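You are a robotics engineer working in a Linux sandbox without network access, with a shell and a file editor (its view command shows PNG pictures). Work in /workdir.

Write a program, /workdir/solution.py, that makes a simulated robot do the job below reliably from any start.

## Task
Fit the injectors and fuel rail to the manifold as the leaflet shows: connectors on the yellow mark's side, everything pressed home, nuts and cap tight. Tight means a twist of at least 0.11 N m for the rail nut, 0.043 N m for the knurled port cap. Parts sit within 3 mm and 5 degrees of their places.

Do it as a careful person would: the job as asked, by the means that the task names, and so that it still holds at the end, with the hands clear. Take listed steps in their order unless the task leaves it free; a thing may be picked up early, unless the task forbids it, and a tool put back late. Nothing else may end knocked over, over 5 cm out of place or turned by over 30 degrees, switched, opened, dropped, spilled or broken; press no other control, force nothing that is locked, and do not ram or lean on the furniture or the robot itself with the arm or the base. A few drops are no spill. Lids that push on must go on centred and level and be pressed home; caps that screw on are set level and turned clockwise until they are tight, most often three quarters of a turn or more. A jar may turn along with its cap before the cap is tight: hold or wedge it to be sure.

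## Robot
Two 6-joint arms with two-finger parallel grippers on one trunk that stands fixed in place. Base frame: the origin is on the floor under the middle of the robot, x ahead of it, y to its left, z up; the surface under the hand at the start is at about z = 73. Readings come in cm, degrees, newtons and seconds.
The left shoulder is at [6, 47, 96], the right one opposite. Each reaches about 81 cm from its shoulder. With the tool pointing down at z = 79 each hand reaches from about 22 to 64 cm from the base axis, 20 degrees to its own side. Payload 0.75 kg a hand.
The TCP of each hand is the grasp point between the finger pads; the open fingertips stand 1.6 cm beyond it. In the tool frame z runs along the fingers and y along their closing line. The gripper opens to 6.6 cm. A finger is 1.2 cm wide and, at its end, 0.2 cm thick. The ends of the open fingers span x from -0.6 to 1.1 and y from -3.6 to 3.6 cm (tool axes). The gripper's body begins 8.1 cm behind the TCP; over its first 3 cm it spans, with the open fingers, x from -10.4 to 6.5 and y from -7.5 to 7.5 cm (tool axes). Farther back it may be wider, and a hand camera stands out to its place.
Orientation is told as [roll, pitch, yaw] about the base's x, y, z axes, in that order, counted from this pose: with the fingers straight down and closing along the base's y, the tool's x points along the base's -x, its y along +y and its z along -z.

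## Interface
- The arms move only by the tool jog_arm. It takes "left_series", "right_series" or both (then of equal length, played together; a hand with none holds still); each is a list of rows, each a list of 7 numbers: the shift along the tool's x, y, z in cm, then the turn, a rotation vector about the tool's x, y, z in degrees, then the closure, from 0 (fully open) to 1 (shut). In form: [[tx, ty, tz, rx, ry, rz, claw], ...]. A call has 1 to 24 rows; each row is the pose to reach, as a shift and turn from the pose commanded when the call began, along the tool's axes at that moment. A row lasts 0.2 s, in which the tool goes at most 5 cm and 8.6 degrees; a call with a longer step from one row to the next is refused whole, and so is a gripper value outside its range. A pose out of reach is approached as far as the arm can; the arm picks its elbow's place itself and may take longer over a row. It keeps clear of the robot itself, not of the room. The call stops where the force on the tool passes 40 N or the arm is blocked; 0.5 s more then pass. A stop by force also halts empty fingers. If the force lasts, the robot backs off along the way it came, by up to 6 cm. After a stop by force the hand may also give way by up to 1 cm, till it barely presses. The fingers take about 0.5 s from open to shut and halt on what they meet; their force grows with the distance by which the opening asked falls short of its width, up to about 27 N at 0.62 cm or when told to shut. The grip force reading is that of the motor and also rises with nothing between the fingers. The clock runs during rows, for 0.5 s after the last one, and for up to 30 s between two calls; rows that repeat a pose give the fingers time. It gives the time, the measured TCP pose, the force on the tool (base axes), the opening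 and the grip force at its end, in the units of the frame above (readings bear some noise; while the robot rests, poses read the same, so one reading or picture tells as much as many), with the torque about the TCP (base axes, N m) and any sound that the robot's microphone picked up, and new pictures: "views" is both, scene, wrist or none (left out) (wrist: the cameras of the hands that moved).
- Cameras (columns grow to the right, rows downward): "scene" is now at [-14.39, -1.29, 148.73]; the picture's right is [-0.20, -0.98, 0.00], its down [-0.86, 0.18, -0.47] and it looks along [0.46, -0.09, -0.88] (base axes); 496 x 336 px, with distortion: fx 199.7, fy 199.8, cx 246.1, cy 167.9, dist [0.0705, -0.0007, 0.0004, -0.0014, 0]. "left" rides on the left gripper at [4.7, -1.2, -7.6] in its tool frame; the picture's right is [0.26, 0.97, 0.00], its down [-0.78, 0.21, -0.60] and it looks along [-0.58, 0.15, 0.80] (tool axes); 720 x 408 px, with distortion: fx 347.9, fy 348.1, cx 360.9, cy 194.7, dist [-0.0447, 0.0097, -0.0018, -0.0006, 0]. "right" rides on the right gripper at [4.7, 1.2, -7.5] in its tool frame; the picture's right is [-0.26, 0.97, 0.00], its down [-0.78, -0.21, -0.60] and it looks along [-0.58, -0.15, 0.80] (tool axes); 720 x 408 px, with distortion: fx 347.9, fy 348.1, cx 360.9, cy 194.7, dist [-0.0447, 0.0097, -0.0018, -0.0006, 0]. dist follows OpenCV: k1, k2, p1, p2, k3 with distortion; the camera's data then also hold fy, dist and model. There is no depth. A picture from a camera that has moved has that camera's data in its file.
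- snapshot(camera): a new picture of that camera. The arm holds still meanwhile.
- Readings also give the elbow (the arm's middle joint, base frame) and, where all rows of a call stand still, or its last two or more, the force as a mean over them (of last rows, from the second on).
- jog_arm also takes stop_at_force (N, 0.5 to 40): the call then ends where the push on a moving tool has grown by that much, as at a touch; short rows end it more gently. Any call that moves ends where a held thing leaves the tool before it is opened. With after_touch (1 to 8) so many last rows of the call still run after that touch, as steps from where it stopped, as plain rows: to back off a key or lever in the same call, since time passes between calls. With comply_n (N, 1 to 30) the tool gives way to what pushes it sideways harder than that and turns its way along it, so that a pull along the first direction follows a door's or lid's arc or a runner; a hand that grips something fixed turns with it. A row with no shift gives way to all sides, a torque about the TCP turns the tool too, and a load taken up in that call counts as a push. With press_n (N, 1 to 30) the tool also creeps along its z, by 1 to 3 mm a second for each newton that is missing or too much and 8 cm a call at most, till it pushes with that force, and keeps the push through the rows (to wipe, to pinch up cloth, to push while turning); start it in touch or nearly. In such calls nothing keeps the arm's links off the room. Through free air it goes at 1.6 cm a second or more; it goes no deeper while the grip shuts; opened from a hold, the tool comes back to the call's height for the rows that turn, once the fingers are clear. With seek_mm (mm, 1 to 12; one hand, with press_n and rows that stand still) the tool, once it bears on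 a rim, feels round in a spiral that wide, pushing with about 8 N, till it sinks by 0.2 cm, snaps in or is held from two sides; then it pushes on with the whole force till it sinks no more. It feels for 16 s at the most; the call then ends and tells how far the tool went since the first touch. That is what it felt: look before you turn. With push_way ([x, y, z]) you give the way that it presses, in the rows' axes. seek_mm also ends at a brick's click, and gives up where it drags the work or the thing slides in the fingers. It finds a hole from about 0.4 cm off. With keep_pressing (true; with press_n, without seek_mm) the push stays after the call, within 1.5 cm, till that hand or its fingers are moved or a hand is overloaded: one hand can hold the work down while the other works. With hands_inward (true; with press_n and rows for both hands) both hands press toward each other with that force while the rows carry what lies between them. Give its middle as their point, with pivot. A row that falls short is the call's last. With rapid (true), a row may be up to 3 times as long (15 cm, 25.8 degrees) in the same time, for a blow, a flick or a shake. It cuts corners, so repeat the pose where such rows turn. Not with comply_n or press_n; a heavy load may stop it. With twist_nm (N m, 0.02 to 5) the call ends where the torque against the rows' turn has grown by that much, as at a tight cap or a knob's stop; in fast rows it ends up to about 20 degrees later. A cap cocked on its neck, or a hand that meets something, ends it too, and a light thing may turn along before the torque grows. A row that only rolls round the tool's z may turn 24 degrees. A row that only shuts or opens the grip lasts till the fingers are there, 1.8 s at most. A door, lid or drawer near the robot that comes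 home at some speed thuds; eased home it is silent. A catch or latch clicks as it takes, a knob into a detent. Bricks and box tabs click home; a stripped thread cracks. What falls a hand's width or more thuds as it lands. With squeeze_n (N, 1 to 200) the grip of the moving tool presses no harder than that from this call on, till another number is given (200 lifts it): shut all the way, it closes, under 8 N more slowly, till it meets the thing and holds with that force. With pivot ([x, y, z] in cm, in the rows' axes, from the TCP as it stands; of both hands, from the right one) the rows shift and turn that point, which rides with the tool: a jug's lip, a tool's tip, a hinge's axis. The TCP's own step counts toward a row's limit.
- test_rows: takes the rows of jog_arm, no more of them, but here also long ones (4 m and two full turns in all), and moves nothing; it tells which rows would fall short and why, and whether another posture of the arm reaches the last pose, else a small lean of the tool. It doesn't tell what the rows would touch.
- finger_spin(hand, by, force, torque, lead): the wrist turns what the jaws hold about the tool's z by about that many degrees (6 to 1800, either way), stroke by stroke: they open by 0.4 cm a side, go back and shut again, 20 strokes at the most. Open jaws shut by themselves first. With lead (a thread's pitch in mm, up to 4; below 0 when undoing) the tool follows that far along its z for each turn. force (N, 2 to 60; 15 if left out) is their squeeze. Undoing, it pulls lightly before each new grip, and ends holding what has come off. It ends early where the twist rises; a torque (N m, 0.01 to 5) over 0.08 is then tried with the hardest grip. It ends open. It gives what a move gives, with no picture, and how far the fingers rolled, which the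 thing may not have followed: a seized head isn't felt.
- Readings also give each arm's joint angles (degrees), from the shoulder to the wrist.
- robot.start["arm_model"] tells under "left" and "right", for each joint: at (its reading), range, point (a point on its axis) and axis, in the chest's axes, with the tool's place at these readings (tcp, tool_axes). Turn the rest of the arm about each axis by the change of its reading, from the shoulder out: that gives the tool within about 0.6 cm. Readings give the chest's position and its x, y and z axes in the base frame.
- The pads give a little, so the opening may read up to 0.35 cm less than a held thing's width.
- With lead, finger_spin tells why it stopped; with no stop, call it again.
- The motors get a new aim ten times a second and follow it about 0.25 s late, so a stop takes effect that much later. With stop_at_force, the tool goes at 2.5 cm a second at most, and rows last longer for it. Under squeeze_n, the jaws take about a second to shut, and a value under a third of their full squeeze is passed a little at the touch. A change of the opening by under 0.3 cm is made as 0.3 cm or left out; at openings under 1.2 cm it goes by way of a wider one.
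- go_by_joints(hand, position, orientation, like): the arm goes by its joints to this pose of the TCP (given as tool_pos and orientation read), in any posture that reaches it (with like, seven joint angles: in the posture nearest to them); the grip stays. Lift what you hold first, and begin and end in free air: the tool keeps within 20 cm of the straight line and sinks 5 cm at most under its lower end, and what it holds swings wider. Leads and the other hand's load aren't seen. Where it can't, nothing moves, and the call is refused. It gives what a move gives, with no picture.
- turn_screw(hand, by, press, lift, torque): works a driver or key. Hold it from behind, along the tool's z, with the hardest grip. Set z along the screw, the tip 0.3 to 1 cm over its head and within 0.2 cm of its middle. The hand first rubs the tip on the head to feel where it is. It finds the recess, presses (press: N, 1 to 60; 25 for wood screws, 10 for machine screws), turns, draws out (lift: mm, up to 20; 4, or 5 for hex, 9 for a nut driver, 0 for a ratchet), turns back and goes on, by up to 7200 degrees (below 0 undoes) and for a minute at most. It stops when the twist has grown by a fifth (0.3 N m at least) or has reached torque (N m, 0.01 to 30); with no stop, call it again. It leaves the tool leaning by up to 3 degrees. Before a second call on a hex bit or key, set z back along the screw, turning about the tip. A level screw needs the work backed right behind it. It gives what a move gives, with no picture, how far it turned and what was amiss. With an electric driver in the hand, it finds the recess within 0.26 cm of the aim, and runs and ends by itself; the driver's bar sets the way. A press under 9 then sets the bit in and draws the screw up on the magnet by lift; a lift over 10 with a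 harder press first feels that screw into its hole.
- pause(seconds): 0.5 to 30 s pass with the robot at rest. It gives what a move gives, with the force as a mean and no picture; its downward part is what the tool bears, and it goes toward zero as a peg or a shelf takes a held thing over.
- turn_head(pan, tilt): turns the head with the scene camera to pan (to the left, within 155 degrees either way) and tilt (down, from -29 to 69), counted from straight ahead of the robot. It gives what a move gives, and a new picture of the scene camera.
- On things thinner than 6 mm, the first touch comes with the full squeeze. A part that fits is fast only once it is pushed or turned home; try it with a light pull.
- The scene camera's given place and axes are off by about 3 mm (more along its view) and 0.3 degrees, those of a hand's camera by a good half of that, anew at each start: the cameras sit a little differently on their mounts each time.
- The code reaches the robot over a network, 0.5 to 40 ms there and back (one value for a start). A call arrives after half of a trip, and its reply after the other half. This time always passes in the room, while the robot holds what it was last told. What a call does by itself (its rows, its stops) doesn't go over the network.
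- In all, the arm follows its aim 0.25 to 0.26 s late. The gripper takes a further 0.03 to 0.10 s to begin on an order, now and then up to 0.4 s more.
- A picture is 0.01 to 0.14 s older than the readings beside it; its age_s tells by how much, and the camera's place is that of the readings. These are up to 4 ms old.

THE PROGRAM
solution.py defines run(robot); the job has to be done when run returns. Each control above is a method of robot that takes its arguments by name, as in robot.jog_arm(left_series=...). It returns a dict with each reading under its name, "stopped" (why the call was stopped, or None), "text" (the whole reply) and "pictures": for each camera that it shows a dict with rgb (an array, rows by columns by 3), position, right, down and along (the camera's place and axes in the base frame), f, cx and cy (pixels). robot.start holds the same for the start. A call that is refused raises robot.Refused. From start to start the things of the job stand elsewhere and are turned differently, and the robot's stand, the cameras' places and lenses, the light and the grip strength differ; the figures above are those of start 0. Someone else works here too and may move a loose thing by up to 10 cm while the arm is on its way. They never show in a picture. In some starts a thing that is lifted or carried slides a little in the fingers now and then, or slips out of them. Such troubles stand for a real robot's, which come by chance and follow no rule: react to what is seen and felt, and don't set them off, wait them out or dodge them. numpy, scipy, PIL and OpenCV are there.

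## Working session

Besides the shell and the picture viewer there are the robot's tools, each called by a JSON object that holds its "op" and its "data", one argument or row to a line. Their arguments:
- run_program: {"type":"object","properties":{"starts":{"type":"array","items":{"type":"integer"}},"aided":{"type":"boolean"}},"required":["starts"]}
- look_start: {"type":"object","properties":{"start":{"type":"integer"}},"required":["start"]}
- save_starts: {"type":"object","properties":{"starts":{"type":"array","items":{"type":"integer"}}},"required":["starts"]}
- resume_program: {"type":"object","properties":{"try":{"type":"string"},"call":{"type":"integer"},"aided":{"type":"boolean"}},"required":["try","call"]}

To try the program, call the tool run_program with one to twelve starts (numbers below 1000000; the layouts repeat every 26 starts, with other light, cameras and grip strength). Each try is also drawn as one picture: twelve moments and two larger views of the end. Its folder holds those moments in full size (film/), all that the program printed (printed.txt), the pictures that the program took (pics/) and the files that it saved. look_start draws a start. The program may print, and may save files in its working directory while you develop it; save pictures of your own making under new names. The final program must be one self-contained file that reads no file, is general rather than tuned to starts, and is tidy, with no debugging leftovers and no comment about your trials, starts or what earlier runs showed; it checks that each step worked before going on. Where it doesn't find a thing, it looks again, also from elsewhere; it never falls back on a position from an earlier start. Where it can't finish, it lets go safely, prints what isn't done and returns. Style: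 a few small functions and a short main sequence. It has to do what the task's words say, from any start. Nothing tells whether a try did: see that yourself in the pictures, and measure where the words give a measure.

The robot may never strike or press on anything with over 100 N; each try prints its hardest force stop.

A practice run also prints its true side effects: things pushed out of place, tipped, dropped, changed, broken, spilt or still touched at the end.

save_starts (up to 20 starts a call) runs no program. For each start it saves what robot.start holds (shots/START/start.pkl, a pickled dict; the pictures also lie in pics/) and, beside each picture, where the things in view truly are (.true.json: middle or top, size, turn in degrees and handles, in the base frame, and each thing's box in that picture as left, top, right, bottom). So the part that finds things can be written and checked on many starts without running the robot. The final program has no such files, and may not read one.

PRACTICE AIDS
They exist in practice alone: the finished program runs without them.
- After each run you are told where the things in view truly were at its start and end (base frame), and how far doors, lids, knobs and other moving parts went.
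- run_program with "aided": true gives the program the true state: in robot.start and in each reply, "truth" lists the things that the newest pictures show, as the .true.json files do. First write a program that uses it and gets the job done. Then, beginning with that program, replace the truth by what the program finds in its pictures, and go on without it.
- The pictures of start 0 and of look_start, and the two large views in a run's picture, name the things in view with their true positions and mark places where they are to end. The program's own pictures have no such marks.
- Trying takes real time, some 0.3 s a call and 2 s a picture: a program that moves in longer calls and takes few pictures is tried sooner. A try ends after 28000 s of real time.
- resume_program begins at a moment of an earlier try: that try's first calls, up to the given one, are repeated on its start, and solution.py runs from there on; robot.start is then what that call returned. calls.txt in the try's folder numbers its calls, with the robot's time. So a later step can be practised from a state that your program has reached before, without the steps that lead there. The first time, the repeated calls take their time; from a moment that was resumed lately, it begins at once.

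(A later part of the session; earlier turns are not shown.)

```bash
cd /workdir; cat src/e_arm.py src/f_bench.py
```

```text
# ---------------------------------------------------------------- an arm with its hand and camera

LIMITS = np.array([(-120, 120), (-95, 68), (24, 170), (-135, 135), (10, 122), (-172, 172)])
PLAY = np.array([0.12, 0.9, 0.35, 0.15, 0.2, 0.15])      # how far each joint trails its aim
STIFFNESS = np.array([1, 4, 3.3, 0.45, 1.2, 0.2])      # N m for each degree
UPPER_ARM, FOREARM, HAND = at(5.955, 0, 30), at(0, 0, 30), at(0, 0, 19.98)
WIDE = 6.6
TOUCH = 11      # an upward force that the joints' friction does not explain


def finger_hulls(opening):
    """Convex pieces of the two fingers, as the hand's camera sees them."""
    blade = [(0.87, 0.04, 1.78), (-0.12, 0, 1.66), (-2.54, 0.67, -5), (2.07, 2.95, -4.5), (-2.54, 3.5, -5),
             (2.4, 0.6, -4.5)]
    hump = [(x, y, z) for x, z in ((3.2, -4.9), (3.5, -5.7), (3, -6.7), (0, -7), (0, -5)) for y in (0.6, 3)]
    return [np.add(piece, (0, opening / 2, 0)) * (1, side, 1) for piece in (blade, hump) for side in (1, -1)]


def finger_shape(opening):
    s = Shape(0.15)
    for a, b, c, d in (blade[:4] for blade in finger_hulls(opening)[:2]):
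        for start, end in ((a, b), (b, b + 0.7 * (c - b)), (a, a + 0.6 * (d - a))):
            s.line(start, end)
    return s


@lru_cache
def hand_balls(opening):
    """Balls that fill the hand, with a margin that grows away from the fingertips: their middles and radii."""
    balls = []
    for back in (0.1, 0.4, 0.7, 1.1, 1.6, 2.2, 3, 4, 5.2, 6.4, 7.6):
        k = min(back, 5.7)
        r = 0.08 + 0.18 * k
        for x, side in product(np.linspace(-0.06 - 0.23 * k, 0.81 + 0.13 * k, 3), (1, -1)):
            balls.append((x, side * (opening / 2 + r + 0.06 * k), TIP_Z - back, r + 0.06 * k))
    balls += [(x, y, -8.4, 2.1) for x, y in product((-1, 0.6), np.linspace(-6.5, 6.5, 8))]      # the fingers' bar
    balls += [(x, y, -11.3, 3) for x, y in product((-9.4, -7, -4, -1), (-1, 1))]       # the motor and its bracket
    balls += [(x, y, -8.2, 2) for x, y in product((3, 5.4), (-1.2, 1.2))]       # the camera
    balls += [(0, 0, z, 5) for z in (-15.5, -18, -21)]      # the wrist
    return np.array(balls)[:, :3], np.array(balls)[:, 3]


class Arm:
    def __init__(self, robot, side, things, sounds):
        self.robot, self.side, self.things, self.sounds = robot, side, things, sounds
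        self.sign = 1 if side == "left" else -1
        self.shoulder = np.array([6, 47 * self.sign, 96.0])
        self.errors = np.zeros(18)      # of the joints' zeros, the shoulder's place and the tool's
        self.sightings = []
        self.opening, self.is_shut, self.held, self.grip = WIDE, False, None, EYE
        self.read(robot.start)
        self.aim = self.read_pose
        self.camera = View(robot.start["pictures"][side])      # in the tool's frame
        self.camera.pose = inv(self.read_pose) @ self.camera.pose
        self.camera.free = self.camera.without(finger_hulls(WIDE), EYE)
        self.mount = self.camera.pose

    # ------------------------------------------------ kinematics

    def forward(self, q, errors=np.zeros(18)):
        a = np.moveaxis(q + errors[:6], -1, 0)
        return (at(self.shoulder) @ twist(errors[6:12]) @ rz(a[0]) @ ry(a[1]) @ UPPER_ARM @ ry(a[2]) @ FOREARM
                @ rz(a[3]) @ ry(a[4]) @ rz(a[5]) @ HAND @ twist(errors[12:]))

    def backward(self, T, errors=np.zeros(18)):
        """Joint angles for a pose; where it is out of reach, the elbow comes out straight."""
        T = inv(at(self.shoulder) @ twist(errors[6:12])) @ T @ inv(HAND @ twist(errors[12:]))
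        x, y, z = np.moveaxis(T[..., :3, 3], -1, 0)
        upper, crook, fore = np.hypot(5.955, 30), np.arctan2(5.955, 30), FOREARM[2, 3]
        bend = np.arccos(np.clip((x * x + y * y + z * z - upper ** 2 - fore ** 2) / (2 * upper * fore), -1, 1))
        rise = np.arctan2(np.hypot(x, y), z) - np.arctan2(fore * np.sin(bend), upper + fore * np.cos(bend))
        q = [np.degrees(a) for a in (np.arctan2(y, x), rise - crook, bend + crook)]
        M = ry(-q[1] - q[2]) @ rz(-q[0]) @ T
        q += [np.degrees(np.arctan2(M[..., 1, 2], M[..., 0, 2])), tilt_of(M),
              np.degrees(np.arctan2(M[..., 2, 1], -M[..., 2, 0]))]
        return np.stack(q, -1) - errors[:6]

    def joints(self, T):
        return self.backward(T, self.errors)

    def margin(self, T):
        """Degrees left to the nearest joint limit; negative if the pose cannot be taken."""
        q = self.joints(T)
        return np.minimum(q - LIMITS[:, 0], LIMITS[:, 1] - q).min(-1)

    @property
    def pose(self):
        return self.forward(self.q, self.errors)

    def room(self, poses, opening=None, skip=(), cap=3.0):
        """The gap that the hand, with what it holds, has at each pose."""
        points, radii = hand_balls(round(self.opening if opening is None else opening, 1))
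        if self.held and self.held not in skip:
            load = carry(inv(self.grip), self.held.shape.skin[0][:80])
            points, radii = np.r_[points, load], np.r_[radii, np.zeros(len(load))]
        things = [t for t in self.things if t is not self.held and t not in skip]
        return clearance(things, carry(poses, points), radii, cap)

    # ------------------------------------------------ moves

    def read(self, reply):
        self.reply = reply
        roll, pitch, yaw = reply[self.side + "_orientation"]
        self.read_pose = at(reply[self.side + "_tool_pos"]) @ rz(yaw) @ ry(pitch) @ rx(roll) @ DOWN
        self.q = self.backward(self.read_pose)
        self.width, self.force = reply[self.side + "_grip_width"], np.array(reply[self.side + "_contact_force"])
        self.sounds += [line for line in reply["text"].splitlines() if line.startswith("heard")]

    def send(self, aims, **options):
        """One call that takes the commanded pose through these aims."""
        claw = 1.0 if self.is_shut else 1 - self.opening / WIDE
        steps = inv(self.aim) @ aims
        rows = np.c_[steps[:, :3, 3], rotation_of(steps), np.full(len(aims), claw)]
        self.read(self.robot.jog_arm(**{self.side + "_series": rows.tolist()}, **options))
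        self.aim = self.read_pose if self.reply["stopped"] else aims[-1]
        if self.held:
            self.held.pose = self.pose @ inv(self.grip)
            if self.width < 0.55 * self.opening:
                lost, self.held = self.held, None
                raise Trouble(f"the {lost.kind.name} slipped from the fingers")

    def nudge(self, *shifts, **options):
        """Shift the commanded pose, row by row, without turning it."""
        self.send(at(np.array(shifts)) @ self.aim, **options)

    def follow(self, path, pace=3.5, **options):
        """Take the joints along a dense path, with each aim a little ahead to make up for friction."""
        aims, changes = [self.backward(self.aim)], np.diff(np.r_[[self.q], path], axis=0)
        lead = aims[0] - self.q
        for q, change in zip(path, changes):
            lead = np.clip(lead + 12 * PLAY * change, -PLAY, PLAY)
            aims.append(q + lead)
        poses = self.forward(np.array(aims))
        steps = inv(poses[:-1]) @ poses[1:]
        effort = np.cumsum(np.maximum(np.linalg.norm(steps[:, :3, 3], axis=1) / pace,
                                      np.linalg.norm(rotation_of(steps), axis=1) / min(7.5, 4 * pace)))
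        marks = np.linspace(0, effort[-1], int(effort[-1]) + 2)[1:]
        aims = np.array([np.interp(marks, np.r_[0, effort], joint) for joint in np.transpose(aims)]).T
        for part in np.array_split(self.forward(aims), (len(aims) + 23) // 24):
            self.send(part, **options)
            if self.reply["stopped"] and "twist_nm" in options:
                return
            if self.reply["stopped"]:
                raise Trouble(f"the {self.side} arm was stopped: {self.reply['stopped']}")
        self.aim = self.forward(aims[-1] + 0.5 * (np.abs(lead) == PLAY) * (self.q - path[-1]))

    def slide(self, T, pace=1.5, **options):
        """Move the tool in a straight line."""
        start, share = self.pose, np.linspace(0, 1, 21)[1:, None]
        way = np.r_[rotation_of(T @ inv(start)), T[:3, 3] - start[:3, 3]]
        path = twist(share * way, start[:3, 3]) @ start
        if self.margin(path).min() < min(self.margin(start), 0) - 6:
            raise Trouble(f"the {self.side} arm cannot reach that far")
        self.follow(self.joints(path), pace, **options)

    def settle(self, T, within=0.07):
        """Come down to the pose again and again, each joint from one side, till the readings agree with it.

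        Where the hand bears on something, it stays just above that.
        """
        if apart(self.pose[:3, 3], T[:3, 3]) > 0.9 or np.abs(self.joints(T) - self.q).max() > 3:
            self.slide(T)
        trail = []  # dbg
        for gain in (0.9, 0.5, 0.4, 0.3, 0.3):
            goal = self.joints(T)
            side = np.where(self.joints(lifted(-1, T)) > goal - 0.03, 1, -1)
            back = side * (2 * PLAY + (0.3, 0.7, 0.4, 0.3, 0.3, 0.2))
            self.send(self.forward(goal + side * PLAY - np.outer((1, 1, 0.4, 0), back)))
            miss = (self.pose - T)[:3, 3]
            trail.append(-self.force[2] if self.force[2] > TOUCH else np.linalg.norm(miss * (1, 1, 0.5)))  # dbg
            if self.force[2] > TOUCH or self.reply["stopped"]:
                T = lifted(miss[2] + 0.1, T)
                continue
            self.aim = at(gain * miss) @ self.aim
            if np.linalg.norm(miss * (1, 1, 0.5)) < within:
                break
        note("settle" if trail[-1] < 2 * within and min(trail) > 0 else "UNSETTLED", np.array(trail))

    def push(self, point, force, give):
        """Push straight down at a point of the hand or its load, which may sink by give, or till something snaps.

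        Gives the lowest height that the tool has reached.
        """
        start, aim, idle = self.pose, self.backward(self.aim), np.clip(self.force[2], 2, 6)
        levers = np.degrees(carry(self.forward(self.q + 0.01 * np.eye(6), self.errors) @ inv(start), point) - point)
        wanted, sounds, lowest = 0, len(self.sounds), start[2, 3]
        trail = []  # dbg
        for _ in range(12):
            wanted += min(4, force + idle - self.force[2])
            sunk = np.clip(start[2, 3] - self.pose[2, 3] + 0.15, 0, give)
            level = aim + self.joints(lifted(-sunk, start)) - self.joints(start)
            self.send(self.forward(np.tile(level - wanted * levers[:, 2] / STIFFNESS, (3, 1))))
            trail.append((round(self.force[2] - idle), start[2, 3] - self.pose[2, 3]))  # dbg
            lowest = min(lowest, self.pose[2, 3])
            is_hard = self.force[2] - idle > force - 1 or np.linalg.norm(self.force) > 35
            if is_hard or self.reply["stopped"] or len(self.sounds) > sounds or lowest < start[2, 3] - give - 0.5:
                break
        note("push", idle, *np.array(trail).T, (self.pose - start)[:2, 3], self.force)
        if not self.reply["stopped"]:
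            self.send(self.forward(level - np.outer((0.6, 0.2, 0), wanted * levers[:, 2] / STIFFNESS)))
        return lowest

    def travel(self, T, opening=None):
        """Rise clear of things, then go to a pose by the joints, lifting the arm over whatever is in the way."""
        opening = opening or self.opening
        rises = lifted(np.arange(0, 13, 1.5), self.pose)
        rises = rises[:max(1, np.argmin(np.r_[self.margin(rises) > -3, False]))]
        k = self.room(rises, max(self.opening, opening), cap=1.5).round(2).argmax()
        if k:
            self.slide(rises[k])
        goal, lift = self.joints(T), np.array([0, -7, 0, 0, 0, 0])
        need = min(2.5, *self.room(np.array([self.pose, T]), opening)) - 0.2
        routes = []
        for up, down in sorted(product(range(6), repeat=2), key=sum):
            stops = [self.q, self.q + up * lift, goal + down * lift, goal]
            path = np.concatenate([np.linspace(a, b, int(np.abs(b - a).max() / 1.5) + 2)[1:]
                                   for a, b in zip(stops, stops[1:])])
            routes.append((self.room(self.forward(path, self.errors), opening).min(), path))
            if routes[-1][0] > need:
                break
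        room, path = max(routes, key=lambda route: route[0])
        note("travel room", room, need) if room < 1 else 0
        if room < min(need, 0.3):
            raise Trouble(f"the {self.side} arm has no free way")
        self.opening = opening
        self.follow(path, 2.5 if self.held else 3.5)
        if apart(self.pose[:3, 3], T[:3, 3]) > 3:
            raise Trouble(f"the {self.side} arm fell short of its goal")

    def swing(self, centre, angle, rise=0.0, **options):
        """Turn the tool about the upright line through a point."""
        share = np.linspace(0, 1, 25)[1:, None]
        self.follow(self.joints(twist(share * (0, 0, angle, 0, 0, rise), centre) @ self.pose), 2, **options)

    def fingers(self, opening, squeeze=200):
        """Open to this width, or with 0 shut with this force."""
        self.opening, self.is_shut = opening or self.opening, not opening
        self.send(np.array([self.aim] * 4), squeeze_n=squeeze)
        self.opening = opening or self.width

    def effort(self, poses, opening, skip=()):
        """How awkward it is to work at each tool pose; infinite if it cannot be done."""
        cost = np.full(poses.shape[:-2], np.inf)
        good = poses[..., 2, 2] < -0.5
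        T = poses[good]
        margin = np.min([self.margin(T), self.margin(lifted(3, T)), self.margin(T @ at(0, 0, -5))], 0)
        room = np.where(margin > 0, 0.4, -1)
        for back in (0, 4):
            left = room > -0.5
            if left.any():
                room[left] = np.minimum(room[left], self.room(T[left] @ at(0, 0, -back), opening, skip, 0.4))
        cramped = np.select([room < -0.5, room < -0.15], [np.inf, 6]) + 8 * (0.4 - room) ** 2
        cost[good] = np.maximum(1 - margin / 20, 0) ** 2 + cramped
        return cost

    def stroke_effort(self, poses, opening, skip, count):
        """The worst effort on the way from each pose through the next count poses, which go round in a circle."""
        cost = self.effort(poses, opening, skip)
        if count:
            q = self.joints(poses)
            cost += (np.abs(np.roll(q, -1, -3) - q).max(-1) / 45) ** 4
        return np.max([np.roll(cost, -k, -2) for k in range(count + 1)], 0)

    def park(self):
        self.travel(at(27, 55 * self.sign, 103) @ DOWN, WIDE)

    # ------------------------------------------------ looking

    def snap(self):
        """A picture by the hand's camera, once the arm has come to rest."""
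        self.read(self.robot.pause(seconds=0.5))
        view = View(self.robot.snapshot(camera=self.side)["pictures"][self.side])
        view.pose = self.pose @ self.mount
        view.free = view.without(finger_hulls(self.width), self.pose)
        view.q = self.q
        return view

    def views_from(self, T):
        """A picture from this pose, or none if the hand does not get there."""
        try:
            self.travel(T, WIDE)
        except Trouble as trouble:
            note("no view", trouble)
            return []
        return [self.snap()]

    def viewpoints(self, point, distance, least_room=2.5):
        """Tool poses from which the camera has the point in clear sight, just past the fingertips."""
        lean, aside, roll = grid((-20, 0, 18, 35, 50), (-20, 0, 20), range(-180, 180, 45))
        toward = point - self.shoulder
        poses = rz(np.degrees(np.arctan2(toward[1], toward[0]))) @ ry(-lean) @ rx(aside) @ DOWN @ rz(roll)
        eye = self.mount[:3, 3]
        poses = at(point) @ poses @ at(-eye - distance * unit((PAD_X, 0, 3.0) - eye))
        eyes = carry(poses, eye)
        poses = poses[(self.margin(poses) > 8) & (unit(eyes - point)[:, 2] > 0.55)]
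        if len(poses):
            poses = poses[self.room(poses, WIDE, cap=least_room + 1) > least_room]
        return poses

    def fit_mount(self, views):
        """Find how the camera truly sits on the hand, from where it shows the open fingers."""
        for view in views:
            view.pose, view.free = self.mount, np.ones_like(view.free)
        fingers, _ = fit_edges(views, finger_shape(WIDE), EYE, (0.17, 0.17), self.mount[:3, 3],
                               reaches=(24, 16, 10, 6, 4, 3))
        self.mount = inv(fingers) @ self.mount

    def sight(self, view, manifold):
        """Learn the arm's errors from where a picture shows the manifold."""
        T, tool, known = manifold.pose, self.forward(view.q, self.errors)[:3, 3], len(self.sightings)
        view.pose = self.forward(view.q, self.errors) @ self.mount
        if known < 4:
            turns = np.r_[[(0, 0, 0)], grid(*[np.linspace(-8, 8, 21)] * 3).T] / (1 if known < 2 else 2)
            poses = at(tool) @ turn(turns) @ at(-tool) @ T
            T = poses[edge_scores(view, manifold.shape, poses).argmax()]
        T, match = fit_edges([view], manifold.shape, T, (2, 0.7), tool, reaches=(12, 8, 5, 3, 3))
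        points = view.outline(manifold.shape, T)[0]
        if match < 0.5 or len(points) < 200:
            return
        points = points[RANDOM.permutation(len(points))[:20]]
        self.sightings.append((view.q, carry(manifold.pose @ inv(T), points), unit(carry(inv(view.pose), points))))
        q, points, rays = map(np.array, zip(*self.sightings))
        doubt = np.repeat((1, 4, 0.5, 1.5, 0.1, 0.15), 3)

        def misfit(errors):
            seen = unit(carry(inv(self.forward(q, errors) @ self.mount), points))
            return np.r_[(seen - rays).ravel() / 0.005, errors / doubt]

        self.errors = least_squares(misfit, self.errors, loss="soft_l1").x


# ---------------------------------------------------------------- getting to know the bench

class Bench:
    """The robot, its arms and all that it knows to be on the table."""

    def __init__(self, robot):
        self.robot, self.things, self.sounds = robot, [base_plate()], []
        self.arms = [Arm(robot, side, self.things, self.sounds) for side in ("left", "right")]
        self.table = None       # the bounds of the table top
        self.busy = None        # the arm that is over the table
        self.work = None        # the part that is being fitted

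    def all(self, kind):
        return [thing for thing in self.things if thing.kind is kind]

    def others(self, thing):
        return [other for other in self.things if other is not thing]

    @property
    def manifold(self):
        return self.all(MANIFOLD)[0]

    def inset(self, points):
        """How far each point lies inside the table's edge."""
        return np.minimum(points[..., :2] - self.table[0], self.table[1] - points[..., :2]).min(-1)

    def use(self, arm):
        """Only one arm is over the table at a time."""
        if self.busy not in (None, arm):
            self.busy.park()
        self.busy = arm
        return arm

    def overview(self):
        """Find the big things with the head's camera."""
        for arm in self.arms:
            arm.park()
        for pan, tilt in ((0, 50), (-12, 44), (12, 56)):
            views = [View(self.robot.turn_head(pan=pan, tilt=tilt)["pictures"]["scene"])]
            T, match = find_manifold(views)
            if match > 0.56:
                self.things.append(Thing(MANIFOLD, T, True))
                L, score = find_leaflet(views, self.manifold)
                note("overview", T[:3, 3], match, L[:3, 3], yaw_of(L), score)
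                self.things.append(Thing(LEAFLET, L, True))
                self.table = find_table(views[0])
                return
        raise Trouble("the manifold was not found")

    def calibrate(self, arm):
        """Look at the manifold in many postures, to learn where the hand truly is."""
        self.use(arm)
        targets = carry(self.manifold.pose, grid((2,), (0, 6 * arm.sign), (4,)).T)
        postures = arm.joints(np.concatenate([arm.viewpoints(target, 30, 6) for target in targets]))
        q = postures * (1, 1, 1, 1.5, 1.5, 0.7)
        novelty, views = 1000 - apart(q, np.median(q, 0)), []
        for _ in range(18):
            k = novelty.argmax()
            novelty = np.minimum(novelty, apart(q, q[k]))
            for view in arm.views_from(arm.forward(postures[k], arm.errors)):
                if not views:
                    arm.fit_mount([arm.snap()])
                arm.sight(view, self.manifold)
                views.append(view)
            if len(arm.sightings) == 9:
                break
        else:
            raise Trouble(f"the {arm.side} camera does not make out the manifold")
        note(arm.side, len(views), arm.errors[:12])
        for view in views:
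            view.pose = arm.forward(view.q, arm.errors) @ arm.mount
        return views

    def scan(self, arm):
        """Pictures that show this arm's half of the table twice over."""
        self.use(arm)
        cells = grid(np.arange(23, 78, 3), np.arange(0, 62, 3) * arm.sign, (TABLE + 1,)).T
        cells = cells[(apart(cells[:, :2], arm.shoulder[:2]) < 78) & (self.inset(cells) > -4)]
        cells = RANDOM.permutation(cells[clearance(self.things, cells[:, None], np.zeros(1)) > 0.5])
        poses = np.concatenate([arm.viewpoints(cell, 34) for cell in cells[::9]])
        eyes = carry(poses, arm.mount[None, :3, 3])
        sights = arm.camera.sees(carry(inv(poses), cells)) & (apart(cells, eyes) < 50) & (unit(eyes - cells) @ UP > 0.5)
        views, counts = [], np.zeros(len(cells))
        for _ in range(12):
            gains = sights @ np.select([counts == 0, counts == 1], [1, 0.4])
            k = gains.argmax()
            if gains[k] < 5:
                break
            for view in arm.views_from(poses[k]):
                views.append(view)
                counts += sights[k] & ~hidden(cells, view.eye, self.things)
            sights[apart(poses[:, :3, 3], poses[k, :3, 3]) < 6] = False
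        return views

    def survey(self):
        self.overview()
        views = [view for arm in self.arms for view in self.calibrate(arm) + self.scan(arm)]
        for kind in LOOSE:
            find(kind, views, self.things)

    def look(self, point, distance, thing=None, count=2):
        """Close pictures of a point, and of the thing there, from different sides and by the nearest arm."""
        for arm in sorted(self.arms, key=lambda a: apart(a.shoulder, point) - 12 * (a is self.busy)):
            poses = arm.viewpoints(point, distance)
            eyes = carry(poses, arm.mount[:3, 3])
            clear = np.array([not hidden(point[None], eye, self.others(thing), 0.4)[0] for eye in eyes], bool)
            if clear.sum() > 3 or len(poses) > 20:
                break
        else:
            return self.look(point, distance + 5, thing, count) if distance < 40 else []
        self.use(arm)
        rays, views = unit(eyes - point), []
        cost = 100 * (1 - rays[:, 2]) + 200 * ~clear
        if thing:
            cost -= 300 * arm.camera.sees(carry(inv(poses) @ thing.pose, thing.shape.skin[0][:60])).mean(1)
        for _ in range(count):
            k = (cost + 0.3 * np.abs(arm.joints(poses) - arm.q).max(1)).argmin()
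            views += arm.views_from(poses[k])
            cost += 300 * np.maximum(0.6 - apart(rays, rays[k]), 0)
        return views

    def inspect(self, thing):
        """Look closely at a loose thing to learn its pose; tells whether it is there."""
        kind, fits = thing.kind, []
        views = self.look(thing.middle, 14 + 0.5 * kind.size, thing)
        while len(fits) < 3 and all(score < 0.3 for _, score in fits):
            fits.append(locate(kind, views, carry(thing.pose, kind.patch.mean(0)), self.others(thing)))
        T, score = max(fits, key=score_of)
        if score > 0.19:
            thing.pose = T
        note("inspect", kind.name, np.array([f[1] for f in fits]), T[:3, 3], tilt_of(T), tell(thing))
        return score > 0.19

    def seek(self, kind, near):
        """A loose thing of this kind; one that is not where it was is sought nearby, then all over the table."""
        views, mistakes = [], []
        for _ in range(5):
            if all(thing.fitted for thing in self.all(kind)):
                views = views or [view for arm in self.arms for view in self.scan(arm)]
                find(kind, views, self.things, mistakes[1:])
            loose = [thing for thing in self.all(kind) if not thing.fitted]
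            if not loose:
                break
            thing = min(loose, key=lambda t: (t.setbacks, t is not self.work, apart(t.middle, near)))
            if self.inspect(thing):
                return thing
            self.things.remove(thing)
            find(kind, self.look(np.r_[thing.middle[:2], TABLE + 1], 30, count=3), self.things, mistakes)
            mistakes.append(thing)
        raise Trouble(f"no loose {kind.name} was found")
```

```bash
cd /workdir; cat src/g_plan.py src/h_handle.py
```

```text
# ---------------------------------------------------------------- choosing arm and grip

SPINS = rz(np.arange(0, -360, -15))


@dataclass
class Move:
    arm: Arm
    width: float
    source: np.ndarray      # the thing's pose now; a round thing may count as turned about its axis
    grip: np.ndarray
    target: np.ndarray
    is_last: bool = True


def efforts(arms, thing, poses, grips, count=0):
    """The effort for each pose of the thing, each arm and each grip."""
    costs = np.empty(poses.shape[:-2] + (len(arms), len(grips)))
    for (a, arm), width in product(enumerate(arms), set(grips.width)):
        alike = grips.width == width
        costs[..., a, alike] = arm.stroke_effort(poses[..., None, :, :] @ grips.pose[alike], width + SLACK, [thing], count)
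    return costs + (grips.skew / 28) ** 2


def odd_grips(arms, thing, poses):
    """The easiest of many grips that pinch a thing askew, for where square ones lack room or reach."""
    def easiest(grips, count):
        return grips[np.argsort(efforts(arms, thing, poses, grips).min((0, 1)))[:count]]

    holds = []
    for _ in range(20):
        grips = thing.kind.grips[RANDOM.integers(len(thing.kind.grips), size=6000 // len(poses))]
        change = twist(RANDOM.uniform(-1, 1, (len(grips), 6)) * (32, 8, 32, 0.1, 0, 0.1), (PAD_X, 0, 1.1))
        grips.pose, grips.skew, grips.is_spare = grips.pose @ change, np.degrees(np.arccos(change[:, 1, 1])), True
        holds.append(easiest(grips, 50))
    return easiest(thing.kind.keeping_clear(holds), 30)


def stopovers(bench, thing, rests):
    """Free places where the thing could be put down on the table."""
    kind, n = thing.kind, 1500
    places = RANDOM.uniform((25, -45, 0), (60, 45, 0), (n, 3)) * RANDOM.choice([(1, 1, 1), (1, 0.3, 1)], n)
    poses = at(places) @ kind.strewn(n, rests)
    points = carry(poses, kind.shape.skin[0][:60])
    free = clearance(bench.others(thing), points * (1, 1, 0) + (TABLE + 1.5) * UP, np.zeros(60), floor=-99) > 2.4
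    may_roll = kind.is_round & (tilt_of(poses) > 10)
    return poses[free & (bench.inset(points).min(1) > 2.5 + 6 * may_roll)][:60 if kind.is_round else 150]


def is_cramped(arms, thing, obstacle):
    """Whether this further obstacle would leave no good way to take the thing."""
    grips, poses = thing.kind.grips, thing.pose @ SPINS
    tools = (poses[:, None] @ grips.pose)[efforts(arms, thing, poses, grips).min(1) < 4]
    points, radii = hand_balls(grips.width[0] + SLACK)
    return not len(tools) or clearance([obstacle], carry(tools, points), radii, floor=-99).max() < 1


def plan(bench, thing, seat, stroke=0, by_table=False):
    """The next move that brings the thing to its seat, by way of the table if need be.

    From the seat, the hand is to have room for a clockwise stroke of so many degrees.
    """
    def least(poses, count=0, extra=0.0):
        """For each row of poses, each arm and each grip: the least effort, and the pose that has it."""
        costs = efforts(arms, thing, poses, grips, count) + np.reshape(extra, (-1, 1, 1))
        costs += RANDOM.uniform(0, 0.3 * thing.setbacks, costs.shape)
        return costs.min(1), costs.argmin(1)

    arms, kind, grips = bench.arms, thing.kind, thing.kind.grips
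    spins = SPINS if kind.is_round else EYE[None]
    ways = spins if kind is RAIL else SPINS
    to_turn = np.sqrt(np.abs(yaw_of(ways))) / 10 * (kind is INJECTOR)
    here, there = (thing.pose @ spins)[None], (seat @ ways)[None]
    if least(here)[0].min() > 2 and kind is not RAIL:
        grips = np.concatenate([grips, odd_grips(arms, thing, here[0])]).view(np.recarray)
    (take, take_as), (put, put_as) = least(here), least(there, stroke // 15, to_turn)
    pads = carry(grips.pose, (PAD_X, 0, 1.2))
    fuss = (0.3 * np.abs(pads[:, 1]) + 0.05 * pads[:, 1] ** 2) * (kind is RAIL)
    sight = unit(carry(grips.pose, arms[0].mount[:3, 3]) - pads)[:, 2]
    slant = 1 + grips.pose[:, 2, 2] + 5 * np.abs(sight - (0.9 if kind is INJECTOR else 1))
    put = np.where(grips.is_spare, np.inf, put + fuss + slant * (2 if stroke else 1))
    if by_table or (take + put).min() > put.min() + 3:
        stops = stopovers(bench, thing, kind.rests[:2])[:, None] @ spins[::2]
        costs, costs_as = least(stops)
        costs, onward = costs + fuss, put[0]
        for _ in range(3):
            values = 3 + (costs + onward).min((1, 2), initial=30 if by_table else np.inf)[:, None, None]
            onward = np.minimum(put[0], (costs + values).min(0, initial=np.inf))
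        put, put_as, there = np.r_[put, costs + values], np.r_[put_as, costs_as], [*there, *stops]
        put[0] = np.inf if by_table else put[0]
    total = take + put
    k, a, g = np.unravel_index(total.argmin(), total.shape)
    if np.isinf(total.min()):
        raise Trouble(f"there is no way to get hold of the {kind.name}")
    note("plan", kind.name, arms[a].side, "direct" if k == 0 else "relay", "cost", take[0, a, g], put[k, a, g], "pitch", 180 - tilt_of(grips.pose[g]), "top", bool(grips.pose[g][2, 0] > 0), "hold", f"w{grips.width[g]:.2f}s{grips.skew[g]:.0f}")
    source, target = here[0, take_as[0, a, g]], there[k][put_as[k, a, g]]
    return Move(arms[a], grips.width[g], source, grips.pose[g], target, k == 0)


def plan_aside(bench, arm):
    """A pose on the table in which the held thing can be put down, at rest if the grip allows it."""
    hanging = turn(rotation_of(DOWN @ inv(arm.grip)))
    for rests in (arm.held.kind.rests[:1], arm.held.kind.rests[:2], [hanging]):
        spins = SPINS if arm.held.kind.is_round else EYE
        stops = (stopovers(bench, arm.held, rests)[:, None] @ spins).reshape(-1, 4, 4)
        costs = arm.effort(stops @ arm.grip, arm.opening + SLACK, [arm.held])
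        if np.any(costs < 5):
            return stops[(costs + 0.02 * apart(stops[:, :3, 3], arm.held.middle)).argmin()]
    raise Trouble(f"there is no room to put down the {arm.held.kind.name}")


def plan_stroke(bench, thing, angle):
    """A grip from which an upright thing can be turned by this angle or a good part of it, and that part."""
    grips = thing.kind.holds[0]
    grips = grips[(grips.pose[:, 2, 2] < -0.65) & (np.abs(grips.pose[:, 1, 1]) > 0.99)]
    poses = at(thing.pose[:3, 3]) @ SPINS[::-1 if angle > 0 else 1]
    extra = 0.5 * (1 + grips.pose[:, 2, 2]) + [[0.1 * (arm is not bench.busy)] for arm in bench.arms]
    for count in range(min(8, int(abs(angle) / 15) + 1), 0, -1):
        costs = efforts(bench.arms, thing, poses, grips, count) + extra
        if costs.min() < 0.5 + 3 / count:
            k, a, g = np.unravel_index(costs.argmin(), costs.shape)
            note("plan stroke", bench.arms[a].side, costs.min(), 180 - tilt_of(grips.pose[g]), count)
            move = Move(bench.arms[a], grips.width[g], thing.pose, inv(thing.pose) @ poses[k] @ grips.pose[g], thing.pose)
            return move, np.clip(angle, -15 * count, 15 * count)
    raise Trouble(f"no hand has room to turn the {thing.kind.name}")


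# ---------------------------------------------------------------- taking, carrying and setting down

def close_on(arm, thing, T, width, within=0.1):
    """Come down to a tool pose and shut the fingers on a thing that is about this wide."""
    if apart(arm.pose[:2, 3], T[:2, 3]) > 2.5 * within:
        arm.settle(lifted(0.6, T), 0.3)
    arm.settle(T, within)
    arm.fingers(0, thing.kind.squeeze)
    if not -0.7 < arm.width - width < 0.65:
        note("width", arm.width, width)
        raise Trouble(f"the fingers missed the {thing.kind.name}")


def pick_up(bench, thing, move):
    """Take a loose thing, aiming by close pictures, and lift it."""
    arm = bench.use(move.arm)
    thing.pose, views = move.source, []
    arm.travel(thing.pose @ move.grip @ at(0, 0, -5), move.width + SLACK)
    for near in (at(0, 0, -1.5), EYE):
        views.append(arm.snap())
        T, match = fit_edges(views, thing.shape, thing.pose, (1, 0.15), blockers=bench.others(thing))
        score = colour_scores(views, thing.shape, T[None], exact=True)[0]
        note("hover", match, score, T[:3, 3] - thing.pose[:3, 3], rotation_of(T @ inv(thing.pose)))
        if match < 0.4 or score < 0.2:
            raise Trouble(f"the {thing.kind.name} is no longer where it was")
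        thing.pose = T
        arm.slide(lifted(0.6, thing.pose @ move.grip @ near))
    close_on(arm, thing, thing.pose @ move.grip, move.width)
    off = inv(move.grip) @ inv(thing.pose) @ arm.pose
    note("shut", arm.width, arm.reply[arm.side + "_grip_force"], off[:3, 3], rotation_of(off))
    arm.held, arm.grip = thing, move.grip @ at(off[:3, 3] * (1, 0, 1)) @ ry(rotation_of(off)[1])
    arm.slide(lifted(3, arm.pose))
    sense_grip(arm, arm.snap())


def sense_grip(arm, view):
    """Correct how the thing sits in the fingers, where it may have slid."""
    thing, shape = arm.held, arm.held.shape
    if abs(arm.grip[2, 1]) > 0.2:       # pinched askew, only to be put down again
        return
    frame = at(carry(arm.grip, (PAD_X, 0, 1.3))) @ rz(yaw_of(arm.grip @ rz(90)) - 90)
    view.pose = inv(frame) @ arm.grip @ arm.mount
    rock = 4 if thing.kind in (INJECTOR, REGULATOR) else 1
    slip = np.array((rock, 10, 1 if thing.kind.is_round else 6, 0.35, 0.06, 0.35))
    slid = twist(RANDOM.normal(size=(5, 300, 6)) * np.linspace(0, 1.6, 300)[:, None] * slip) @ inv(frame)
    starts = [inv(frame), search([view], shape, slid[0], slip / 2, -99)[0]]
    starts += [poses[edge_scores(view, shape, poses).argmax()] for poses in slid]

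    def refined(T):
        T, match = fit_edges([view], shape, T, (rock, 3, 2, 0.12, 0.05, 0.12), np.zeros(3), reaches=(7, 4, 3))
        change = np.r_[rotation_of(T @ frame), (T @ frame)[:3, 3]]
        return T, match + 0.4 * colour_scores([view], shape, T[None], True)[0] - 0.06 * np.linalg.norm(change / slip)

    T, score = max(map(refined, starts), key=score_of)
    note("in hand" if np.abs(rotation_of(T @ frame)).max() < 6 and apart((T @ frame)[:3, 3], 0) < 0.3 else "SLID", score, (T @ frame)[:3, 3], rotation_of(T @ frame))
    arm.grip = inv(frame @ T) @ arm.grip
    thing.pose, view.pose = arm.pose @ inv(arm.grip), arm.pose @ arm.mount
    note("   in hand", round(tilt_of(thing.pose)), tell(thing))


def sense_shift(bench, view, kind, place):
    """How far what bears this kind of thing is seen from where the arm's readings put it, about this place."""
    base = bench.all(RAIL if kind in (REGULATOR, CAP) else MANIFOLD)[0]
    T, match = fit_edges([view], base.shape, base.pose, (0.3, 0.15), place, bench.others(base))
    shift = T @ inv(base.pose)
    note("manifold", match, carry(shift, place) - place, rotation_of(shift))
    return shift if match > 0.35 else EYE


def let_go(arm):
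    if arm.is_shut:
        arm.held = None
        arm.fingers(arm.opening + SLACK + 0.1)
        arm.slide(lifted(3, arm.pose))


def lay(arm, target):
    """Put the held thing down on the table, and let it come to rest between the fingers."""
    arm.travel(lifted(3, target @ arm.grip))
    sense_grip(arm, arm.snap())
    arm.settle(lifted(0.6, target @ arm.grip), 0.2)
    arm.nudge(-0.4 * UP, -0.7 * UP)
    arm.held.pose, arm.held = target, None
    for wider in (0.6, 0, 1.8):
        arm.fingers(min(arm.opening + wider, WIDE))
    arm.slide(lifted(3, arm.pose))


def free_hand(bench):
    arm = bench.busy
    if arm.held and not arm.held.fitted:
        lay(arm, plan_aside(bench, arm))
    let_go(arm)


def fetch(bench, kind, seat, **wishes):
    """Get a loose thing of this kind into a hand that can bring it to the seat."""
    for _ in range(5):
        bench.work = bench.seek(kind, seat[:3, 3])
        move = plan(bench, bench.work, seat, **wishes)
        pick_up(bench, bench.work, move)
        if move.is_last:
            return move
        lay(move.arm, move.target)
    raise Trouble(f"the {kind.name} could not be got into a useful grip")


def hover(bench, move, entry, heights, aside=(0, 0, 0)):
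    """Bring the held thing over its seat, which it meets at the height entry; gives the seat as it is seen."""
    arm, thing = move.arm, move.arm.held
    for height in heights:
        view = arm.snap()
        sense_grip(arm, view)
        T = (move.target @ arm.grip)[None]
        if arm.margin(T) < -3 or arm.room(T, skip=[thing]) < -0.55:
            raise Trouble(f"the {thing.kind.name} has slid too far in the fingers")
        target = sense_shift(bench, view, thing.kind, move.target[:3, 3] + entry * UP) @ move.target
        arm.settle(lifted(entry + height, at(aside) @ target @ arm.grip), 0.2 if height > 0.6 else 0.07)
    return target


def insert(bench, step, seat):
    """Fetch a part and lower it into its seat."""
    move = fetch(bench, step.kind, seat)
    arm, thing, drift = move.arm, move.arm.held, np.zeros(3)
    arm.travel(lifted(step.entry + 3, move.target @ arm.grip))
    for attempt in range(5):
        target = hover(bench, move, step.entry, (1.0, 0.3)[attempt > 0:], -drift)
        for drop in (min(step.entry - step.depth + 0.35, 1.25), 0.5):
            arm.nudge(*np.outer(np.linspace(0, drop, 7)[1:], -UP))
            sense_grip(arm, arm.snap())
            left = thing.middle - carry(target, thing.shape.middle)
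            note("lowered", left, arm.force)
            if not step.caught < left[2] < step.entry - 0.2:
                break
        if left[2] < step.caught and np.hypot(*left[:2]) < min(0.5 * step.entry, 0.5):
            thing.fitted = True
            if left[2] > step.depth + 0.25:
                arm.slide(lifted(step.depth - left[2], arm.pose), 0.5)
            return
        drift = np.clip(drift + 0.4 * left * (1, 1, 0), -0.15, 0.15)
        arm.slide(lifted(step.entry + 0.6 - left[2], arm.pose))
    raise Trouble(f"the {step.kind.name} does not go into its seat")


def start_thread(bench, step, seat):
    """Fetch a part, set it on its thread and turn it till it holds against a light pull."""
    move = fetch(bench, step.kind, seat, stroke=60)
    arm, thing = move.arm, move.arm.held
    arm.travel(lifted(step.entry + 3, move.target @ arm.grip))
    for attempt in range(5):
        target = hover(bench, move, step.entry, (1.2, 0.5)[attempt > 0:])
        arm.nudge(*np.outer(np.linspace(0.2, 1.6, 8), -UP))
        arm.swing(target[:3, 3], -60, -0.2)
        height = arm.pose[2, 3]
        note("set down", (thing.pose - target)[:3, 3], arm.force)
        arm.slide(lifted(0.7, arm.pose), 0.3)
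        note("pulled", arm.pose[2, 3] - height, arm.force)
        if arm.pose[2, 3] < height + 0.3:
            thing.fitted = True
            arm.slide(lifted(height - arm.pose[2, 3], arm.pose))
            let_go(arm)
            thing.pose = lifted(step.depth, seat)
            return
        arm.slide(lifted(1, arm.pose))
        arm.swing(target[:3, 3], 60)
    raise Trouble(f"the {step.kind.name} does not catch its thread")


# ---------------------------------------------------------------- pressing and turning what is on its seat

PRESSING = np.array([ry(-lean) @ DOWN @ rz(roll) @ at(-PAD_X - 0.45 * np.cos(np.radians(roll)), 0, -TIP_Z)
                     for lean in (8, 16, 24, 32, 40) for roll in (0, 180)])
FIRM = 27       # newtons, for a push fit


def check_seat(bench, step, thing, seat):
    """Look whether a part is on its seat, and how it stands there."""
    kind, others = step.kind, bench.others(thing)
    let_go(bench.busy)
    views = bench.look(carry(seat, kind.shape.bounds[1] * UP), 15 + 0.3 * kind.size, thing)
    for view in views:
        view.pose = inv(sense_shift(bench, view, kind, seat[:3, 3])) @ view.pose
    lean = 12 if kind is SEAL else 1.5
    height, yaw, tilt = RANDOM.uniform(0, (step.depth, 360 * (kind is not RAIL), 2 * lean), (200, 3)).T
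    poses = lifted(height + step.entry, seat) @ rz(yaw) @ rx(tilt) @ at(0, 0, -step.entry)
    shares = share_of(kind.colour, views, [view.free for view in views], carry(poses, kind.patch[:100]))
    T, match = max((fit_edges(views, kind.shape, T, (lean, lean, 4, 0.05, 0.05, 0.1), carry(T, step.entry * UP), others)
                    for T in [seat, *poses[np.argsort(-shares)[:7]]]), key=score_of)
    thing.fitted = shares.max() > 0.3 and match > (0.42 if kind in (SEAL, RAIL) else 0.54)
    thing.pose = T if thing.fitted else thing.pose
    note("check seat", kind.name, thing.fitted, len(views), shares.max(), match, (T - seat)[:3, 3], round(tilt_of(T)), yaw_of(inv(seat) @ T), tell(thing))
    if not thing.fitted:
        raise Trouble(f"the {kind.name} is not on its seat")


def reach_over(bench, thing, move):
    """Bring the open hand over a thing on its seat; gives the thing's pose as it is seen."""
    arm = bench.use(move.arm)
    arm.travel(lifted(3, thing.pose @ move.grip), move.width + SLACK)
    return sense_shift(bench, arm.snap(), thing.kind, thing.middle) @ thing.pose


def press_top(bench, thing, point, opening, force):
    """Press on a point on top of a thing with the corners of the fingertips, and feel that it is down."""
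    poses = at(point) @ SPINS[:, None] @ PRESSING
    costs = np.array([arm.effort(poses, opening, [thing]) + 0.3 * (arm is not bench.busy)
                      + 0.003 * np.abs(arm.joints(poses) - arm.q).max(-1) for arm in bench.arms])
    if np.isinf(costs.min()):
        raise Trouble(f"no hand has room to press on the {thing.kind.name}")
    a, k, g = np.unravel_index(costs.argmin(), costs.shape)
    arm, T = bench.use(bench.arms[a]), poses[k, g]
    arm.travel(lifted(2.5, T), opening + 2)
    T = sense_shift(bench, arm.snap(), thing.kind, point) @ T
    note("before press", tell(thing))
    arm.fingers(opening)
    arm.settle(lifted(0.8, T))
    arm.nudge(-0.2 * UP, -0.4 * UP)
    height = arm.push(carry(arm.pose @ inv(T), point), force, 0.6) - T[2, 3]
    note("pressed", height, "tilt", 180 - tilt_of(T))
    arm.slide(lifted(2.5, T))
    if not -0.6 < height < 0.3:
        raise Trouble(f"the {thing.kind.name} is not down on its seat")


def press_seal(bench, step, seal, seat):
    """Push the seal in while the fingers keep it level, then press it home."""
    if bench.busy.held:
        bench.busy.fingers(0, 12)
        bench.busy.push(seal.middle, 14, 0.4)
    let_go(bench.busy)
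    seal.pose = seat
    press_top(bench, seal, carry(seat, (0, 0, 1.1)), 1.1, FIRM - 5)


def press_rail(bench, step, rail, seat):
    if bench.busy.held:
        bench.busy.push(carry(bench.busy.pose, (PAD_X, 0, 1)), 10, 0.6)
    let_go(bench.busy)
    rail.pose = seat
    for y in sorted((-11, 11), key=lambda y: -y * bench.busy.sign):
        press_top(bench, rail, carry(seat, (0, y, RAIL_TOP)), 0.6, FIRM)


def regrip(bench, thing, pose, angle=0):
    """Take a new hold of a thing that stands loose on its seat; tells how much of the angle that hold can turn."""
    let_go(bench.busy)
    thing.pose = lifted(0.1, pose)
    move, part = plan_stroke(bench, thing, angle)
    seen = reach_over(bench, thing, move)
    close_on(move.arm, thing, seen @ move.grip, move.width)
    move.arm.held, move.arm.grip, thing.pose = thing, inv(seen) @ move.arm.pose, seen
    return part


def snap_in(bench, step, thing, seat):
    """Push a part down till it is heard to snap home."""
    if not bench.busy.held:
        regrip(bench, thing, seat)
    for extra in (0, 2, 4):
        bench.busy.push(thing.pose[:3, 3], FIRM + extra, 0.7)
        if any("snap" in sound for sound in bench.sounds):
            return
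    raise Trouble(f"the {thing.kind.name} does not snap home")


def press_injector(bench, step, injector, seat):
    """Turn the injector till its connector is seen to face the yellow mark's side, then push it home."""
    angle, is_close = yaw_of(inv(injector.pose) @ seat), False
    for _ in range(10):
        if abs(angle) < 8:
            check_seat(bench, step, injector, seat)
            angle = yaw_of(inv(injector.pose) @ seat)
            is_close = abs(angle) < 6
        part = regrip(bench, injector, seat @ rz(-angle), angle)
        arm, start, turned = bench.busy, bench.busy.pose, 0
        for _ in range(3):
            if abs(part - turned) > (1 if is_close else 5):
                arm.swing(injector.pose[:3, 3], part - turned)
                turned = yaw_of(arm.pose @ inv(start))
        angle -= turned
        note("to turn", angle)
        if is_close and arm.width < 1.45:
            return snap_in(bench, step, injector, seat)
    raise Trouble("the injector does not turn to the yellow mark's side")


def screw_down(bench, step, thing, seat, pitch, torque):
    """Turn a part clockwise, stroke by stroke, till it has withstood this torque three times running."""
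    move, angle = plan_stroke(bench, thing, -120)
    arm, way, resisted = move.arm, (thing.pose - seat)[2, 3], 0
    home = lifted(-way, reach_over(bench, thing, move))
    while resisted < (3 if way < 0.1 else 8):
        if way < -5 * pitch:
            raise Trouble(f"the {thing.kind.name} does not get tight")
        T = lifted(max(way, 0), home @ move.grip)
        close_on(arm, thing, T, move.width, 0.2)
        start = arm.pose
        log = [feel(arm, start, home)]  # dbg
        arm.swing(home[:3, 3], angle, twist_nm=0.03 + torque / 3)
        log += [feel(arm, start, home)]  # dbg
        resisted = resisted + 1 if arm.reply["stopped"] else 0
        if resisted and yaw_of(arm.pose @ inv(start)) > angle + 15:
            arm.swing(home[:3, 3], -20, twist_nm=torque)
            log += [feel(arm, start, home)]  # dbg
        way += pitch * yaw_of(arm.pose @ inv(start)) / 360
        arm.fingers(move.width + SLACK)
        note("stroke", way, *log)
        arm.swing(home[:3, 3], -yaw_of(arm.pose @ inv(T)), 0.6)
    if way > 0.2:
        raise Trouble(f"the {thing.kind.name} binds before it is down")
```

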